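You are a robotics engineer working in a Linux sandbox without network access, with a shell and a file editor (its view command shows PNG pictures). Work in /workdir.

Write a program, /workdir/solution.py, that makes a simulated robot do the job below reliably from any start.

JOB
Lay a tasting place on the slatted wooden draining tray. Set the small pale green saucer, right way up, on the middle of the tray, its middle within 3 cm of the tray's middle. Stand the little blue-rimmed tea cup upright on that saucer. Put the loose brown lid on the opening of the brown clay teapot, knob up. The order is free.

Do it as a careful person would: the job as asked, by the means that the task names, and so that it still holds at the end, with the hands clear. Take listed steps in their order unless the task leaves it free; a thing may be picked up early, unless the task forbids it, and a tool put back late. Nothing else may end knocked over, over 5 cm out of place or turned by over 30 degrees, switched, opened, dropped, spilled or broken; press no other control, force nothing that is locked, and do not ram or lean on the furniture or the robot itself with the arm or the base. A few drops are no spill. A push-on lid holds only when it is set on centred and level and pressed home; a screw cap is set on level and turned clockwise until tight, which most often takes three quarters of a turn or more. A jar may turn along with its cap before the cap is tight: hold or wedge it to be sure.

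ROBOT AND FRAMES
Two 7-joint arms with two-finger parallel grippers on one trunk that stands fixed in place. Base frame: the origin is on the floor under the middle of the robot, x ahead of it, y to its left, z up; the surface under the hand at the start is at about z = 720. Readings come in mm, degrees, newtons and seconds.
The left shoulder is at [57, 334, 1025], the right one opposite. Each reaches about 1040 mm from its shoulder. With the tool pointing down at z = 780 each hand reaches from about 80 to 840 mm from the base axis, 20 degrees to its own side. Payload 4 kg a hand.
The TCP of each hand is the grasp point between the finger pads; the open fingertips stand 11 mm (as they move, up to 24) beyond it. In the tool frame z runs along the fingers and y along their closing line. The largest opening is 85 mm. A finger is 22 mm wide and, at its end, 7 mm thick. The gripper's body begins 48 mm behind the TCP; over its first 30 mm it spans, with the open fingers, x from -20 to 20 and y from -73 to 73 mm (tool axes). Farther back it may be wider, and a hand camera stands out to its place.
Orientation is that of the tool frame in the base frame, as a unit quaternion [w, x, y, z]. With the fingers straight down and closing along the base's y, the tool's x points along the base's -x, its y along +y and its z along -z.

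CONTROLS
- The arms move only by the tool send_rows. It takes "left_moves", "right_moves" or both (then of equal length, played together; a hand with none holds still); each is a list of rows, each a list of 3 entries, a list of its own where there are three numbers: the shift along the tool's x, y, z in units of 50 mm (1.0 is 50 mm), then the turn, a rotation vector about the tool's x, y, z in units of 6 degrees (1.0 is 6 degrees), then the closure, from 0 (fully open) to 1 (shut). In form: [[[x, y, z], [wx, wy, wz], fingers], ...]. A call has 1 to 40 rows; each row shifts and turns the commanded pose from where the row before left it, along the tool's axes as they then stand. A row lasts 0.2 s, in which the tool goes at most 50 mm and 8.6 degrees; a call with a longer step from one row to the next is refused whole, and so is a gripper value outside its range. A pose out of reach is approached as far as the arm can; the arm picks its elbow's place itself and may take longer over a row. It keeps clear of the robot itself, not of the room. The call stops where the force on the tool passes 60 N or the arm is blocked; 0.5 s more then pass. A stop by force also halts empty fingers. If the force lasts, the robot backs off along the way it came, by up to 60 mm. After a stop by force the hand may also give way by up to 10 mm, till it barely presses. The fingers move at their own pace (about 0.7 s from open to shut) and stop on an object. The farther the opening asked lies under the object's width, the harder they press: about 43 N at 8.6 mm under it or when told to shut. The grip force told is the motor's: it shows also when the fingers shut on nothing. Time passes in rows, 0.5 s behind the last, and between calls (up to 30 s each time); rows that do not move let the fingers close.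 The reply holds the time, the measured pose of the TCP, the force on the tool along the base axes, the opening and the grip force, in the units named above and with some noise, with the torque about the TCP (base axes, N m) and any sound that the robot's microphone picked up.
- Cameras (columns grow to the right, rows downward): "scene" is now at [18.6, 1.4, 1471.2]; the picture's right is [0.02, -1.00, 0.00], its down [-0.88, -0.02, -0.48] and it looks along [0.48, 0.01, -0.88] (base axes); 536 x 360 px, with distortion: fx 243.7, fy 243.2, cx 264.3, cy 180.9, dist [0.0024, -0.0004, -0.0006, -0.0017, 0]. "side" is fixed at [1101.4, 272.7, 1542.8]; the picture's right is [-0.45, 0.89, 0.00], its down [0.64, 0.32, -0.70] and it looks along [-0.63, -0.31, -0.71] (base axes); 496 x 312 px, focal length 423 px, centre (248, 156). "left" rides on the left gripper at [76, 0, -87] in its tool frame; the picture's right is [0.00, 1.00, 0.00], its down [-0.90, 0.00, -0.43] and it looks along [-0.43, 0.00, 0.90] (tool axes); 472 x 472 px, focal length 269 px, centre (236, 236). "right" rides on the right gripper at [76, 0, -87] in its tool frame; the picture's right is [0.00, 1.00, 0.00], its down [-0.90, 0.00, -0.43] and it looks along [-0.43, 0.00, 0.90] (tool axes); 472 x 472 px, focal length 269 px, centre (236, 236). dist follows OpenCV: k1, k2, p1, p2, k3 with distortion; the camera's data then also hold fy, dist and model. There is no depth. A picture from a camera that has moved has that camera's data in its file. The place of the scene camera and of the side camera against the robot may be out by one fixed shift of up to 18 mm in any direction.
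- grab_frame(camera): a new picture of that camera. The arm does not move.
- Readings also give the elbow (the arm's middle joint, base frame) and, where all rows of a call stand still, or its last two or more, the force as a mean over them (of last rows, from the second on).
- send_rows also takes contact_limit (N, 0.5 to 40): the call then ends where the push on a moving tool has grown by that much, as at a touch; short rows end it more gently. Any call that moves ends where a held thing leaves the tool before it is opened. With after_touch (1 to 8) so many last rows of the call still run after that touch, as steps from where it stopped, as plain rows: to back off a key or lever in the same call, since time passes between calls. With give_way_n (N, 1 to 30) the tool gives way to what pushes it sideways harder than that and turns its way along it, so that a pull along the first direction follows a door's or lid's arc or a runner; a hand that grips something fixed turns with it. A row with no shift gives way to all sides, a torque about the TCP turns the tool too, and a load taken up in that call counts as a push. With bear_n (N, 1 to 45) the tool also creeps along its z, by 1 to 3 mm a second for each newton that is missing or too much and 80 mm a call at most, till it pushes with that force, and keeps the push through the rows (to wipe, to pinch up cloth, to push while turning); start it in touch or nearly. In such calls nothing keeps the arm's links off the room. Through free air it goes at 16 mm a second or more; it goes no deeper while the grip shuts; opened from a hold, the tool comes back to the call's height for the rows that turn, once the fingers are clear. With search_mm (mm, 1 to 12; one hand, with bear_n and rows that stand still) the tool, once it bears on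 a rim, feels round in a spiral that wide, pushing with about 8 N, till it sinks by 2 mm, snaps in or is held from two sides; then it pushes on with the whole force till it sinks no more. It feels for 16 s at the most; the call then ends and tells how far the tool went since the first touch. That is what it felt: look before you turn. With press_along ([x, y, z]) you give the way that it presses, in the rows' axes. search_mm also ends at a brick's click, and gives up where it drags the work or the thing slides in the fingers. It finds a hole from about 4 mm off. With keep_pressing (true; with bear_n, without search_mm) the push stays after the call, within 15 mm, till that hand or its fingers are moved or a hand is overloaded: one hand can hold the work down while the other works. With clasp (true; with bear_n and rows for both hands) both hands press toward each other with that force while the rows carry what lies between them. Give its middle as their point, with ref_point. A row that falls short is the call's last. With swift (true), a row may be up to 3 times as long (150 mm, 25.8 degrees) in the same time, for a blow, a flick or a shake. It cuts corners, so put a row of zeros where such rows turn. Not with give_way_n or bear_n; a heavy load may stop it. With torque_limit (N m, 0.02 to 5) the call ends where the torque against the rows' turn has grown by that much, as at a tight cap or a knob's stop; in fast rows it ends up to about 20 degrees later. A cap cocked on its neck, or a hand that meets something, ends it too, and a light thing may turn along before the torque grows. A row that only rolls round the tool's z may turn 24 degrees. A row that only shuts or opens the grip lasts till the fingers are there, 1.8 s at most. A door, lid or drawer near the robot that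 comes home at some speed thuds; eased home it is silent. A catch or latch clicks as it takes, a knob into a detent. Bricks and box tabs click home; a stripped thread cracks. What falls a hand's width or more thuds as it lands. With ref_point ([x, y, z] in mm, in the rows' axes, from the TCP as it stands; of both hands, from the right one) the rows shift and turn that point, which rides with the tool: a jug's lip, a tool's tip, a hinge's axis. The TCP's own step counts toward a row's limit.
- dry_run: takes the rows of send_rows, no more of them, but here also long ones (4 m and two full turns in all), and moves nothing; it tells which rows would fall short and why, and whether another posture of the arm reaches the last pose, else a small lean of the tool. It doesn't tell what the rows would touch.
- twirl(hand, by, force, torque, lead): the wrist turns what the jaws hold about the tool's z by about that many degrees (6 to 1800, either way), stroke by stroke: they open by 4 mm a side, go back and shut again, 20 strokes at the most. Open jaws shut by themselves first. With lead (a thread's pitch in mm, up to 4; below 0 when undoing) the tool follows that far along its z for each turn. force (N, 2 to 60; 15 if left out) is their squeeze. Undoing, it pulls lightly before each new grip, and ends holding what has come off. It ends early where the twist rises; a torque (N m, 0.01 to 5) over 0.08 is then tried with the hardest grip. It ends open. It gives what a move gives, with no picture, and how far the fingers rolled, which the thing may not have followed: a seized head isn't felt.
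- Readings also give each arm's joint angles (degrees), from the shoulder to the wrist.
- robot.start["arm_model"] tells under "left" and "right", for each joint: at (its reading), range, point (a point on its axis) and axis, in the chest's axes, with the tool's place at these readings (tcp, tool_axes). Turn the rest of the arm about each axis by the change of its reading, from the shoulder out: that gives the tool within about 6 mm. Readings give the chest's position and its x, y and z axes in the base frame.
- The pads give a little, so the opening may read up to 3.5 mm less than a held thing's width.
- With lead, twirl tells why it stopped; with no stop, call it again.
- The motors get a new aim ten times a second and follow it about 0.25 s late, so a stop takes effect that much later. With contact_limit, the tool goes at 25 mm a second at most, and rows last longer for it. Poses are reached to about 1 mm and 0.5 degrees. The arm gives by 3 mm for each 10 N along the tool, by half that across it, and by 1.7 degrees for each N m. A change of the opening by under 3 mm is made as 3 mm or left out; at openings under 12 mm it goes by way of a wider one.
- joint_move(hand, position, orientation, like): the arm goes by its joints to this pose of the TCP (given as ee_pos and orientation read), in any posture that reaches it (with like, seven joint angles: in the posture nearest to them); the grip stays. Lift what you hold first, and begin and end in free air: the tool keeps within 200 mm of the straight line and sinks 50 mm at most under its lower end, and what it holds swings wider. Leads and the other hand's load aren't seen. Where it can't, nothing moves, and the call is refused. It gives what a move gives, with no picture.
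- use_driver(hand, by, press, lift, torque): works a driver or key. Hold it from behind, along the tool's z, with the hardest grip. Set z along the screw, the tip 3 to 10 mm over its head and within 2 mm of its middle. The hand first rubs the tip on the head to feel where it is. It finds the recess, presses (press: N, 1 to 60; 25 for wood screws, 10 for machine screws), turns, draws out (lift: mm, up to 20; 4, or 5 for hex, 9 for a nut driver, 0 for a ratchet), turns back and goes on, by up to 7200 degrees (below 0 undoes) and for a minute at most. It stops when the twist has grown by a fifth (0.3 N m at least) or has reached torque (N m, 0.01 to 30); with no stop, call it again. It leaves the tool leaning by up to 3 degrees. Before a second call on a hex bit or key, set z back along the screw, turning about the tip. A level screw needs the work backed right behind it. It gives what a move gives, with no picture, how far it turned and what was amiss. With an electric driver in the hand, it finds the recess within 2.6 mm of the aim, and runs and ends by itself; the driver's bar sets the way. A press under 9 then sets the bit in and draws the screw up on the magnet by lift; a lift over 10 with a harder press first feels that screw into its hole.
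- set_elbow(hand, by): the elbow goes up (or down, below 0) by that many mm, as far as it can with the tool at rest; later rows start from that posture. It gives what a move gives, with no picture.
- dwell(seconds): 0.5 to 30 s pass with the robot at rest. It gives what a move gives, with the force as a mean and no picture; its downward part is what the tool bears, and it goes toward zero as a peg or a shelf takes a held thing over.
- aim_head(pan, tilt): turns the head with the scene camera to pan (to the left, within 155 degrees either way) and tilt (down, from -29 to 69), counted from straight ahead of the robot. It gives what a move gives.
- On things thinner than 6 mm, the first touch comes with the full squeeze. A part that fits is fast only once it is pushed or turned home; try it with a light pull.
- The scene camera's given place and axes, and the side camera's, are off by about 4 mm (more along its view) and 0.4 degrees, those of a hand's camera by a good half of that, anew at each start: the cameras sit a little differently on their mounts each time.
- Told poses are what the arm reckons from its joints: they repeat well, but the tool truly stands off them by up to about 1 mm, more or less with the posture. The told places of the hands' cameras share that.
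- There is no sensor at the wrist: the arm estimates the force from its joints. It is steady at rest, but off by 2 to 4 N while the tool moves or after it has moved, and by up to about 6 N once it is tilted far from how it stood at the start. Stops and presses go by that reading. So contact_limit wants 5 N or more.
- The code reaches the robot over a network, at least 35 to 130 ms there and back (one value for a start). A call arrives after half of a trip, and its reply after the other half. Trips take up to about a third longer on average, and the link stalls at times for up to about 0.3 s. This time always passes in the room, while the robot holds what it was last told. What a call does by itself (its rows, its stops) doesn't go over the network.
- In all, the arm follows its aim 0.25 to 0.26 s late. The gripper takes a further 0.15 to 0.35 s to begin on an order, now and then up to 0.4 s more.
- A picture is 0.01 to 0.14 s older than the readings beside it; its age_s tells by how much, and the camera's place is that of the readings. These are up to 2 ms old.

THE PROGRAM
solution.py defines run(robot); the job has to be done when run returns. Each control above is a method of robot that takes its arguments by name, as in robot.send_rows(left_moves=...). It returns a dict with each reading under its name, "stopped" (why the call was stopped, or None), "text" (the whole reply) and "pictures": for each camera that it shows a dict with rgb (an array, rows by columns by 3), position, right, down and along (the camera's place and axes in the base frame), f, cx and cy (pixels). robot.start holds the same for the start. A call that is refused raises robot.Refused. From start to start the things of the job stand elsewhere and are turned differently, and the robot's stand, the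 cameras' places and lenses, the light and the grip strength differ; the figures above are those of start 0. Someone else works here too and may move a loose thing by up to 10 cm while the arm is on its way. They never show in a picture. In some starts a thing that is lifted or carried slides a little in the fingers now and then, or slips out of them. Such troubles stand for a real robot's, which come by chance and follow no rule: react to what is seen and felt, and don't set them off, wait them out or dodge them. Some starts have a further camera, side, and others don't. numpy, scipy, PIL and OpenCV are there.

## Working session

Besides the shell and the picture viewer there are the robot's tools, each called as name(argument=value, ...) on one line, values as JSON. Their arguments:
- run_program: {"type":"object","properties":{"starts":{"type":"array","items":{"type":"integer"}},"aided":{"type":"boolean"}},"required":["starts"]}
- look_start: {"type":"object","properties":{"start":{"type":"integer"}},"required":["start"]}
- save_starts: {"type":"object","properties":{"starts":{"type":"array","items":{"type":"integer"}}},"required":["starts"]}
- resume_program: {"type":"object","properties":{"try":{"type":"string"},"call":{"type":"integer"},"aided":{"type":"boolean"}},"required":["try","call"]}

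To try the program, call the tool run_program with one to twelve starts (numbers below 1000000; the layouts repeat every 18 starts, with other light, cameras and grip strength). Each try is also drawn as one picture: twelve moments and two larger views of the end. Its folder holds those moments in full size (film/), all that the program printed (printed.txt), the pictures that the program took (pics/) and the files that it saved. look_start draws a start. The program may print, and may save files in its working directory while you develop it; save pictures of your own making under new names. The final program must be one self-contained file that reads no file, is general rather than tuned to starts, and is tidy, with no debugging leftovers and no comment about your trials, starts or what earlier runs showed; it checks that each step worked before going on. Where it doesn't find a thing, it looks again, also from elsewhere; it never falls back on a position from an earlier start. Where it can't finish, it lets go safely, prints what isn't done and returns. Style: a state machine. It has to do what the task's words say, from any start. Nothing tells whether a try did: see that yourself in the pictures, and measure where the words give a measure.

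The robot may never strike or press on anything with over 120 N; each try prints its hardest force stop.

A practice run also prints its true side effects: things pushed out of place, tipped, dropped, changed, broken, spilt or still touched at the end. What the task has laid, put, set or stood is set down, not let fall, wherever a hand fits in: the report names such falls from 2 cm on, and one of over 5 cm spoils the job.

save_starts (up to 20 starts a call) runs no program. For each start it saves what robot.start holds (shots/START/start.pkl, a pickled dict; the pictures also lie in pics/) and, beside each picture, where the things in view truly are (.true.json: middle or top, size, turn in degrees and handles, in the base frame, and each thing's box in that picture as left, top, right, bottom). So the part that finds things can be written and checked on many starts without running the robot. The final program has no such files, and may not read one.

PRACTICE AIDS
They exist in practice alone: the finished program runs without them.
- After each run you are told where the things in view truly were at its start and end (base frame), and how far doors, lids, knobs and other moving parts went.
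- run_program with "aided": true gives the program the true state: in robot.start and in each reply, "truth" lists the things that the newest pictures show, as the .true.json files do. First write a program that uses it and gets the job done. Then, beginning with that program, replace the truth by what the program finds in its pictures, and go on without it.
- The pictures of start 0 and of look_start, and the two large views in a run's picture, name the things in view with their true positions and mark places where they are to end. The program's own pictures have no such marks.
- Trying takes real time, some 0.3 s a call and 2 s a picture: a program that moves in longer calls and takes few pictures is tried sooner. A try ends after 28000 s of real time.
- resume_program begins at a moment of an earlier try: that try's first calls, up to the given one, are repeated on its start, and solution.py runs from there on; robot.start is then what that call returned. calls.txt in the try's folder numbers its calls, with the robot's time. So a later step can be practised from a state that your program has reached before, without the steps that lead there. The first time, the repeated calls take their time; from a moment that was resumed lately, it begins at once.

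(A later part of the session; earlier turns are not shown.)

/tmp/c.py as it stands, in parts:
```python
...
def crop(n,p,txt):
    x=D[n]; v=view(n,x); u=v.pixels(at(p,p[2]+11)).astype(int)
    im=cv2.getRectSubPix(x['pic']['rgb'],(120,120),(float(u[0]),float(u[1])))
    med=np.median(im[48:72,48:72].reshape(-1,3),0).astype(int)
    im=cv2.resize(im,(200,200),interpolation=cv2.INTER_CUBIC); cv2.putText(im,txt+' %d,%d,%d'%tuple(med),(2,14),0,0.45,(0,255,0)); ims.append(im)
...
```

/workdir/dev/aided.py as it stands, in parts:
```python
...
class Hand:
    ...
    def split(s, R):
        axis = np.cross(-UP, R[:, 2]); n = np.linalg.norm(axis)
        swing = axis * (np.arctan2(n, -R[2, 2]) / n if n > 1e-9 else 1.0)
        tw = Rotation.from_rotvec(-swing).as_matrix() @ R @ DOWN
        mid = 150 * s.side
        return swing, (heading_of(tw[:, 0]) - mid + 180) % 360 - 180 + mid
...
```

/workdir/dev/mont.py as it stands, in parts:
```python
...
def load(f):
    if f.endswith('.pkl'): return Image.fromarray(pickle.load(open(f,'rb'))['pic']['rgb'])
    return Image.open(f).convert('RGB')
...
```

View /workdir/runs/029_start5006/film.png

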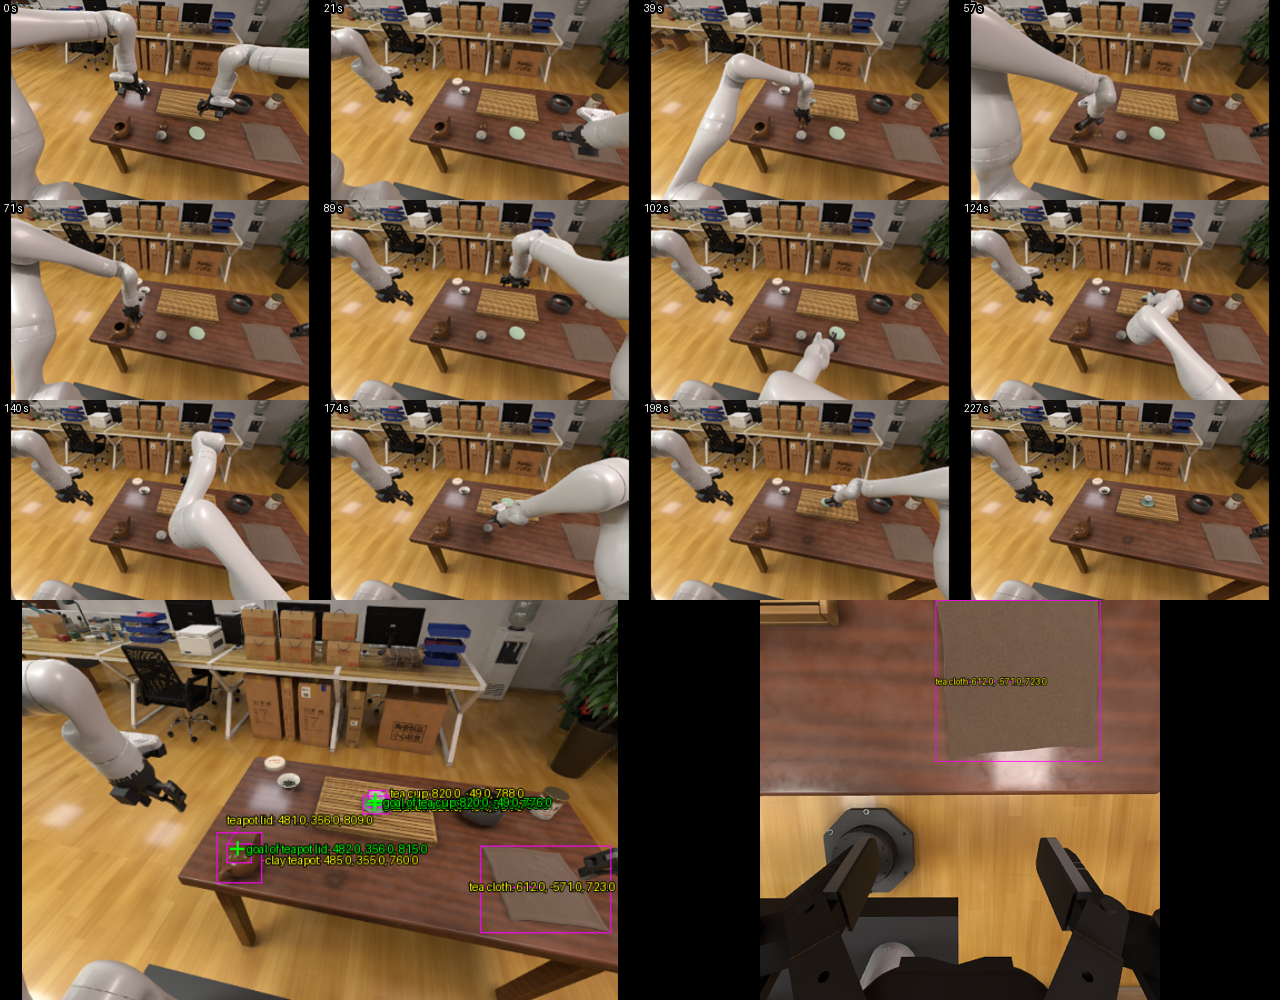

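run_program(starts=[5016,5017,5018,5019,5020,5021,73414,281905,640222,918377,33391,505050])

```text
start 5016: the program ran to its end; ended at 198 s after 100 calls; force stops 0; side effects: none; picture: runs/030_start5016/film.png
truly, at the start (base frame, mm): saucer middle [434.0, -320.0, 726.0], turned 34.0 degrees; slatted tea tray top top [700.0, -84.0, 755.0], turned -90.0 degrees; tea cup middle [375.0, 17.0, 741.0], turned -92.0 degrees; teapot lid middle [388.0, 176.0, 740.0], turned -55.0 degrees; clay teapot middle [644.0, 293.0, 760.0], turned 95.0 degrees; slatted tea tray middle [700.0, -84.0, 737.0], turned -90.0 degrees; leaf dish middle [780.0, 286.0, 738.0], turned -90.0 degrees
truly, at the end (base frame, mm): saucer middle [694.0, -78.0, 761.0], turned 89.0 degrees; slatted tea tray top top [700.0, -84.0, 755.0], turned -90.0 degrees; tea cup middle [696.0, -77.0, 788.0], turned -89.0 degrees; teapot lid middle [644.0, 295.0, 809.0], turned -67.0 degrees; clay teapot middle [644.0, 293.0, 760.0], turned 95.0 degrees; tea cloth middle [562.0, -671.0, 723.0], its own corners [[414.0, -550.0, 723.0], [438.0, -809.0, 724.0], [700.0, -789.0, 724.0], [676.0, -530.0, 726.0]], 100% lying open
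PICK_LID: the lid is not where it was

start 5017: the program ran to its end; ended at 187 s after 99 calls; force stops 0; side effects: none; picture: runs/030_start5017/film.png
truly, at the start (base frame, mm): saucer middle [465.0, -206.0, 726.0], turned -10.0 degrees; slatted tea tray top top [700.0, -8.0, 755.0], turned -90.0 degrees; tea cup middle [391.0, -7.0, 741.0], turned -137.0 degrees; teapot lid middle [498.0, 154.0, 740.0], turned -72.0 degrees; clay teapot middle [557.0, 331.0, 760.0], turned -172.0 degrees; slatted tea tray middle [700.0, -8.0, 737.0], turned -90.0 degrees; leaf dish middle [780.0, 362.0, 738.0], turned -90.0 degrees
truly, at the end (base frame, mm): saucer middle [699.0, -3.0, 761.0], turned -37.0 degrees; slatted tea tray top top [700.0, -8.0, 755.0], turned -90.0 degrees; tea cup middle [700.0, -4.0, 788.0], turned -119.0 degrees; teapot lid middle [553.0, 331.0, 809.0], turned -49.0 degrees; clay teapot middle [557.0, 331.0, 760.0], turned -172.0 degrees; tea cloth middle [562.0, -571.0, 723.0], its own corners [[414.0, -450.0, 723.0], [438.0, -709.0, 724.0], [700.0, -688.0, 724.0], [676.0, -430.0, 726.0]], 100% lying open
PICK_SAUCER: stopped in row 14 (right hand): the held thing left the tool; the commanded pose is now the measured one

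start 5018: the program ran to its end; ended at 228 s after 114 calls; force stops 0; side effects: none; picture: runs/030_start5018/film.png
truly, at the start (base frame, mm): saucer middle [406.0, -314.0, 726.0], turned 122.0 degrees; slatted tea tray top top [700.0, -125.0, 755.0], turned -90.0 degrees; tea cup middle [389.0, -167.0, 741.0], turned 77.0 degrees; teapot lid middle [476.0, 94.0, 740.0], turned -179.0 degrees; clay teapot middle [581.0, 333.0, 760.0], turned -159.0 degrees; slatted tea tray middle [700.0, -125.0, 737.0], turned -90.0 degrees; leaf dish middle [780.0, 245.0, 738.0], turned -90.0 degrees
truly, at the end (base frame, mm): saucer middle [691.0, -118.0, 761.0], turned -147.0 degrees; slatted tea tray top top [700.0, -125.0, 755.0], turned -90.0 degrees; tea cup middle [693.0, -119.0, 788.0], turned 92.0 degrees; teapot lid middle [577.0, 330.0, 809.0], turned -140.0 degrees; clay teapot middle [581.0, 333.0, 760.0], turned -159.0 degrees; tea cloth middle [562.0, -621.0, 723.0], its own corners [[414.0, -500.0, 723.0], [438.0, -759.0, 724.0], [700.0, -739.0, 724.0], [676.0, -480.0, 726.0]], 100% lying open
PICK_SAUCER: the saucer is not in the fingers

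start 5019: the program ran to its end; ended at 217 s after 118 calls; force stops 0; side effects: none; picture: runs/030_start5019/film.png
truly, at the start (base frame, mm): saucer middle [435.0, -173.0, 726.0], turned 2.0 degrees; slatted tea tray top top [640.0, -100.0, 755.0], turned -90.0 degrees; tea cup middle [379.0, -15.0, 741.0], turned -4.0 degrees; teapot lid middle [408.0, 81.0, 740.0], turned -107.0 degrees; clay teapot middle [540.0, 246.0, 760.0], turned 88.0 degrees; slatted tea tray middle [640.0, -100.0, 737.0], turned -90.0 degrees; leaf dish middle [720.0, 270.0, 738.0], turned -90.0 degrees
truly, at the end (base frame, mm): saucer middle [640.0, -108.0, 761.0], turned -14.0 degrees; slatted tea tray top top [640.0, -100.0, 755.0], turned -90.0 degrees; tea cup middle [643.0, -109.0, 788.0], turned 33.0 degrees; teapot lid middle [541.0, 251.0, 809.0], turned -91.0 degrees; clay teapot middle [540.0, 246.0, 760.0], turned 88.0 degrees; tea cloth middle [562.0, -621.0, 723.0], its own corners [[414.0, -500.0, 723.0], [438.0, -759.0, 724.0], [700.0, -739.0, 724.0], [676.0, -480.0, 726.0]], 100% lying open
PICK_LID: the lid is not where it was
PICK_SAUCER: stopped in row 10 (right hand): the held thing left the tool; the commanded pose is now the measured one

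start 5020: the program ran to its end; ended at 185 s after 96 calls; force stops 0; side effects: none; picture: runs/030_start5020/film.png
truly, at the start (base frame, mm): saucer middle [480.0, -278.0, 726.0], turned -138.0 degrees; slatted tea tray top top [710.0, -100.0, 755.0], turned -90.0 degrees; tea cup middle [491.0, 62.0, 741.0], turned 41.0 degrees; teapot lid middle [655.0, 183.0, 740.0], turned 114.0 degrees; clay teapot middle [723.0, 436.0, 760.0], turned -179.0 degrees; slatted tea tray middle [710.0, -100.0, 737.0], turned -90.0 degrees; leaf dish middle [790.0, 270.0, 738.0], turned -90.0 degrees
truly, at the end (base frame, mm): saucer middle [702.0, -105.0, 761.0], turned -59.0 degrees; slatted tea tray top top [710.0, -100.0, 755.0], turned -90.0 degrees; tea cup middle [702.0, -105.0, 788.0], turned 19.0 degrees; teapot lid middle [721.0, 436.0, 809.0], turned -178.0 degrees; clay teapot middle [723.0, 436.0, 760.0], turned -179.0 degrees; tea cloth middle [612.0, -621.0, 723.0], its own corners [[464.0, -500.0, 723.0], [488.0, -759.0, 724.0], [750.0, -739.0, 724.0], [726.0, -480.0, 726.0]], 100% lying open

start 5021: the program ran to its end; ended at 186 s after 86 calls; force stops 0; side effects: none; picture: runs/030_start5021/film.png
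truly, at the start (base frame, mm): saucer middle [347.0, -373.0, 726.0], turned -61.0 degrees; slatted tea tray top top [587.0, -150.0, 755.0], turned -90.0 degrees; tea cup middle [376.0, -185.0, 741.0], turned 9.0 degrees; teapot lid middle [363.0, -11.0, 740.0], turned -152.0 degrees; clay teapot middle [383.0, 280.0, 760.0], turned -118.0 degrees; leaf dish middle [667.0, 220.0, 738.0], turned -90.0 degrees; slatted tea tray middle [587.0, -150.0, 737.0], turned -90.0 degrees; tea cloth middle [512.0, -671.0, 723.0], its own corners [[364.0, -550.0, 723.0], [388.0, -809.0, 724.0], [650.0, -789.0, 724.0], [626.0, -530.0, 726.0]], 100% lying open; slop bowl middle [790.0, -550.0, 760.0], turned -90.0 degrees; wrapped tea cake middle [807.0, 330.0, 730.0], turned -70.0 degrees
truly, at the end (base frame, mm): saucer middle [585.0, -156.0, 761.0], turned -61.0 degrees; slatted tea tray top top [587.0, -150.0, 755.0], turned -90.0 degrees; tea cup middle [586.0, -157.0, 788.0], turned -8.0 degrees; teapot lid middle [381.0, 277.0, 809.0], turned -114.0 degrees; clay teapot middle [383.0, 280.0, 760.0], turned -118.0 degrees; tea cloth middle [512.0, -671.0, 723.0], its own corners [[364.0, -550.0, 723.0], [388.0, -809.0, 724.0], [650.0, -789.0, 724.0], [626.0, -530.0, 726.0]], 100% lying open

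start 73414: the program ran to its end; ended at 182 s after 85 calls; force stops 0; side effects: none; picture: runs/030_start73414/film.png
truly, at the start (base frame, mm): saucer middle [488.0, -379.0, 726.0], turned -7.0 degrees; slatted tea tray top top [754.0, -100.0, 755.0], turned -90.0 degrees; tea cup middle [400.0, 106.0, 741.0], turned -30.0 degrees; teapot lid middle [552.0, -99.0, 740.0], turned -148.0 degrees; clay teapot middle [461.0, 282.0, 760.0], turned 104.0 degrees; slatted tea tray middle [754.0, -100.0, 737.0], turned -90.0 degrees; leaf dish middle [834.0, 270.0, 738.0], turned -90.0 degrees
truly, at the end (base frame, mm): saucer middle [755.0, -109.0, 761.0], turned 99.0 degrees; slatted tea tray top top [754.0, -100.0, 755.0], turned -90.0 degrees; tea cup middle [756.0, -109.0, 788.0], turned -64.0 degrees; teapot lid middle [461.0, 284.0, 809.0], turned -113.0 degrees; clay teapot middle [461.0, 282.0, 760.0], turned 104.0 degrees; tea cloth middle [562.0, -621.0, 723.0], its own corners [[414.0, -500.0, 723.0], [438.0, -759.0, 724.0], [700.0, -739.0, 724.0], [676.0, -480.0, 726.0]], 100% lying open

start 281905: the program ran to its end; ended at 169 s after 86 calls; force stops 0; side effects: none; picture: runs/030_start281905/film.png
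truly, at the start (base frame, mm): saucer middle [447.0, -379.0, 726.0], turned -84.0 degrees; slatted tea tray top top [742.0, -150.0, 755.0], turned -90.0 degrees; tea cup middle [446.0, -55.0, 741.0], turned 113.0 degrees; teapot lid middle [416.0, 184.0, 740.0], turned 148.0 degrees; clay teapot middle [584.0, 277.0, 760.0], turned -59.0 degrees; slatted tea tray middle [742.0, -150.0, 737.0], turned -90.0 degrees
truly, at the end (base frame, mm): saucer middle [740.0, -148.0, 761.0], turned -7.0 degrees; slatted tea tray top top [742.0, -150.0, 755.0], turned -90.0 degrees; tea cup middle [739.0, -147.0, 788.0], turned 93.0 degrees; teapot lid middle [585.0, 275.0, 809.0], turned 164.0 degrees; clay teapot middle [584.0, 277.0, 760.0], turned -59.0 degrees; tea cloth middle [562.0, -671.0, 723.0], its own corners [[414.0, -550.0, 723.0], [438.0, -809.0, 724.0], [700.0, -789.0, 724.0], [676.0, -530.0, 726.0]], 100% lying open

start 640222: the program ran to its end; ended at 200 s after 110 calls; force stops 0; side effects: none; picture: runs/030_start640222/film.png
truly, at the start (base frame, mm): saucer middle [480.0, -278.0, 726.0], turned -138.0 degrees; slatted tea tray top top [710.0, -100.0, 755.0], turned -90.0 degrees; tea cup middle [491.0, 62.0, 741.0], turned 41.0 degrees; teapot lid middle [655.0, 183.0, 740.0], turned 114.0 degrees; clay teapot middle [723.0, 436.0, 760.0], turned -179.0 degrees; slatted tea tray middle [710.0, -100.0, 737.0], turned -90.0 degrees; leaf dish middle [790.0, 270.0, 738.0], turned -90.0 degrees
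truly, at the end (base frame, mm): saucer middle [707.0, -105.0, 761.0], turned 170.0 degrees; slatted tea tray top top [710.0, -100.0, 755.0], turned -90.0 degrees; tea cup middle [708.0, -104.0, 788.0], turned 19.0 degrees; teapot lid middle [719.0, 437.0, 809.0], turned 134.0 degrees; clay teapot middle [723.0, 436.0, 760.0], turned -179.0 degrees; tea cloth middle [612.0, -621.0, 723.0], its own corners [[464.0, -500.0, 723.0], [488.0, -759.0, 724.0], [750.0, -739.0, 724.0], [726.0, -480.0, 726.0]], 100% lying open
PICK_LID: the lid is not where it was

start 918377: the program ran to its end; ended at 192 s after 86 calls; force stops 0; side effects: none; picture: runs/030_start918377/film.png
truly, at the start (base frame, mm): saucer middle [347.0, -373.0, 726.0], turned -61.0 degrees; slatted tea tray top top [587.0, -150.0, 755.0], turned -90.0 degrees; tea cup middle [376.0, -185.0, 741.0], turned 9.0 degrees; teapot lid middle [363.0, -11.0, 740.0], turned -152.0 degrees; clay teapot middle [383.0, 280.0, 760.0], turned -118.0 degrees; slatted tea tray middle [587.0, -150.0, 737.0], turned -90.0 degrees; leaf dish middle [667.0, 220.0, 738.0], turned -90.0 degrees; tea cloth middle [512.0, -671.0, 723.0], its own corners [[364.0, -550.0, 723.0], [388.0, -809.0, 724.0], [650.0, -789.0, 724.0], [626.0, -530.0, 726.0]], 100% lying open; slop bowl middle [790.0, -550.0, 760.0], turned -90.0 degrees
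truly, at the end (base frame, mm): saucer middle [588.0, -154.0, 761.0], turned -56.0 degrees; slatted tea tray top top [587.0, -150.0, 755.0], turned -90.0 degrees; tea cup middle [589.0, -155.0, 788.0], turned -6.0 degrees; teapot lid middle [383.0, 277.0, 809.0], turned -113.0 degrees; clay teapot middle [383.0, 280.0, 760.0], turned -118.0 degrees; tea cloth middle [512.0, -671.0, 723.0], its own corners [[364.0, -550.0, 723.0], [388.0, -809.0, 724.0], [650.0, -789.0, 724.0], [626.0, -530.0, 726.0]], 100% lying open

start 33391: the program ran to its end; ended at 164 s after 83 calls; force stops 0; side effects: none; picture: runs/030_start33391/film.png
truly, at the start (base frame, mm): saucer middle [414.0, -250.0, 726.0], turned -51.0 degrees; slatted tea tray top top [639.0, -50.0, 755.0], turned -90.0 degrees; tea cup middle [419.0, -85.0, 741.0], turned 68.0 degrees; teapot lid middle [417.0, 54.0, 740.0], turned 4.0 degrees; clay teapot middle [427.0, 332.0, 760.0], turned 90.0 degrees; leaf dish middle [719.0, 320.0, 738.0], turned -90.0 degrees; slatted tea tray middle [639.0, -50.0, 737.0], turned -90.0 degrees
truly, at the end (base frame, mm): saucer middle [634.0, -52.0, 761.0], turned -79.0 degrees; slatted tea tray top top [639.0, -50.0, 755.0], turned -90.0 degrees; tea cup middle [634.0, -51.0, 788.0], turned 82.0 degrees; teapot lid middle [427.0, 336.0, 809.0], turned 41.0 degrees; clay teapot middle [427.0, 332.0, 760.0], turned 90.0 degrees; tea cloth middle [562.0, -571.0, 723.0], its own corners [[414.0, -450.0, 723.0], [438.0, -709.0, 724.0], [700.0, -689.0, 724.0], [676.0, -430.0, 726.0]], 100% lying open

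start 505050: the program ran to its end; ended at 199 s after 99 calls; force stops 0; side effects: none; picture: runs/030_start505050/film.png
truly, at the start (base frame, mm): saucer middle [494.0, -316.0, 726.0], turned -24.0 degrees; slatted tea tray top top [787.0, -50.0, 755.0], turned -90.0 degrees; tea cup middle [487.0, -86.0, 741.0], turned -34.0 degrees; teapot lid middle [487.0, 271.0, 740.0], turned -95.0 degrees; clay teapot middle [729.0, 421.0, 760.0], turned -88.0 degrees; slatted tea tray middle [787.0, -50.0, 737.0], turned -90.0 degrees
truly, at the end (base frame, mm): saucer middle [775.0, -53.0, 761.0], turned 66.0 degrees; slatted tea tray top top [787.0, -50.0, 755.0], turned -90.0 degrees; tea cup middle [776.0, -52.0, 788.0], turned -17.0 degrees; teapot lid middle [731.0, 419.0, 809.0], turned -80.0 degrees; clay teapot middle [729.0, 421.0, 760.0], turned -88.0 degrees; tea cloth middle [612.0, -571.0, 723.0], its own corners [[464.0, -450.0, 723.0], [488.0, -709.0, 724.0], [750.0, -689.0, 724.0], [726.0, -430.0, 726.0]], 100% lying open
```

```bash
cd /workdir && python3 - <<'E'
import glob,json,os,numpy as np,cv2
from PIL import Image,ImageDraw
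runs=sorted(glob.glob('runs/029_*')+glob.glob('runs/030_*'))
W=Image.new('RGB',(6*260,4*140))
for k,d in enumerate(runs):
    fs=sorted(f for f in glob.glob(d+'/pics/*.png') if not os.path.basename(f).startswith('000'))
    meta=[json.load(open(f[:-4]+'.json')) for f in fs]
    def eye(m):
        return m.get('position') or m.get('pos')
    lid=[f for f,m in zip(fs,meta) if abs(eye(m)[2]-1030)<4 and eye(m)[1]>150][-1]
    for j,f in enumerate((lid,fs[-1])):
        im=Image.open(f).convert('RGB'); a=np.array(im).astype(int)
        cy=236
        if j==1:
            g=((a[...,1]-a[...,0]>8)&(a[...,1]>120)).astype(np.float32); g=cv2.blur(g,(90,90)); cy=np.unravel_index(g.argmax(),g.shape)[0]
            box=(236-65,cy-65,236+65,cy+65)
        else: box=(236-100,236-115,236+100,236+85)
        W.paste(im.crop(box).resize((130,130),Image.LANCZOS),((k%6)*260+j*130,(k//6)*140+10))
    ImageDraw.Draw(W).text(((k%6)*260+2,(k//6)*140-1),d.split('start')[1])
W.save('/tmp/ends.png')
E
cat runs/029_*/printed.txt runs/030_*/printed.txt | cut -c1-60 | sed 's/stopped in row.*/lost from the fingers/' | sort | uniq -c; cmp solution.py runs/030_start5016/solution.py && echo same
```

```text
      4 PICK_LID: the lid is not where it was
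      3 PICK_SAUCER: lost from the fingers
      1 PICK_SAUCER: the saucer is not in the fingers
      1 PICK_SAUCER: the saucer is not where it was
      1 SEAT_LID: lost from the fingers
      1 STAND_CUP: lost from the fingers
same
```

View /tmp/ends.png

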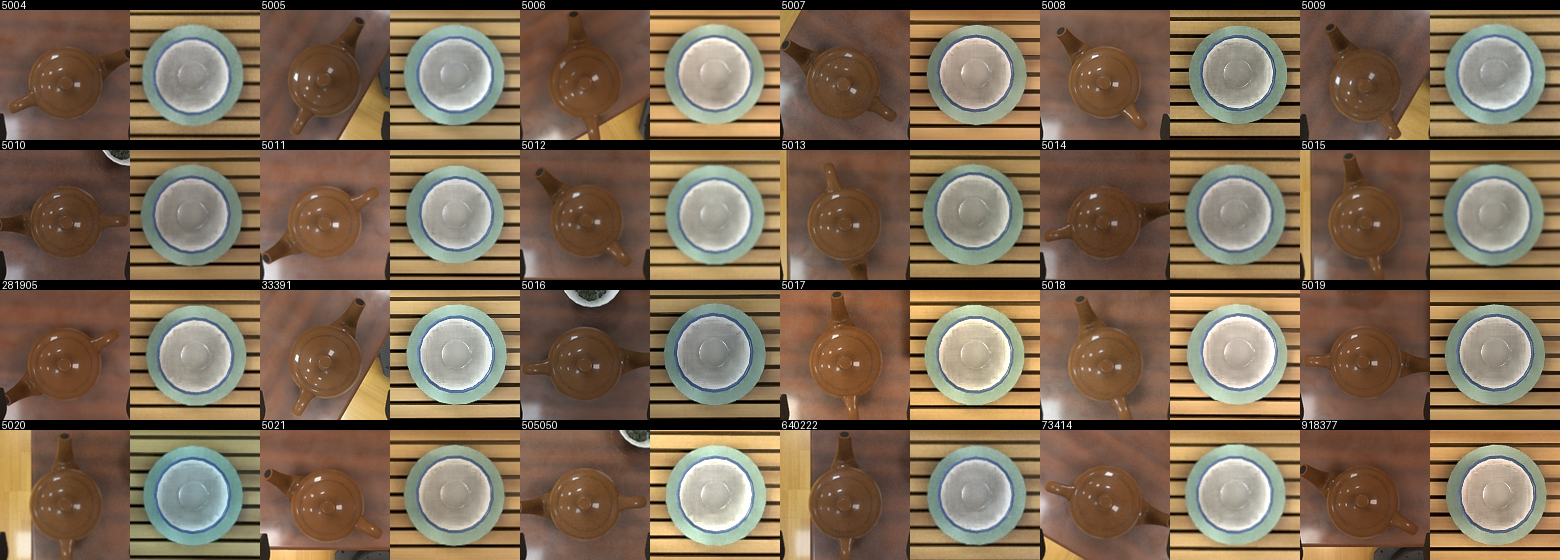

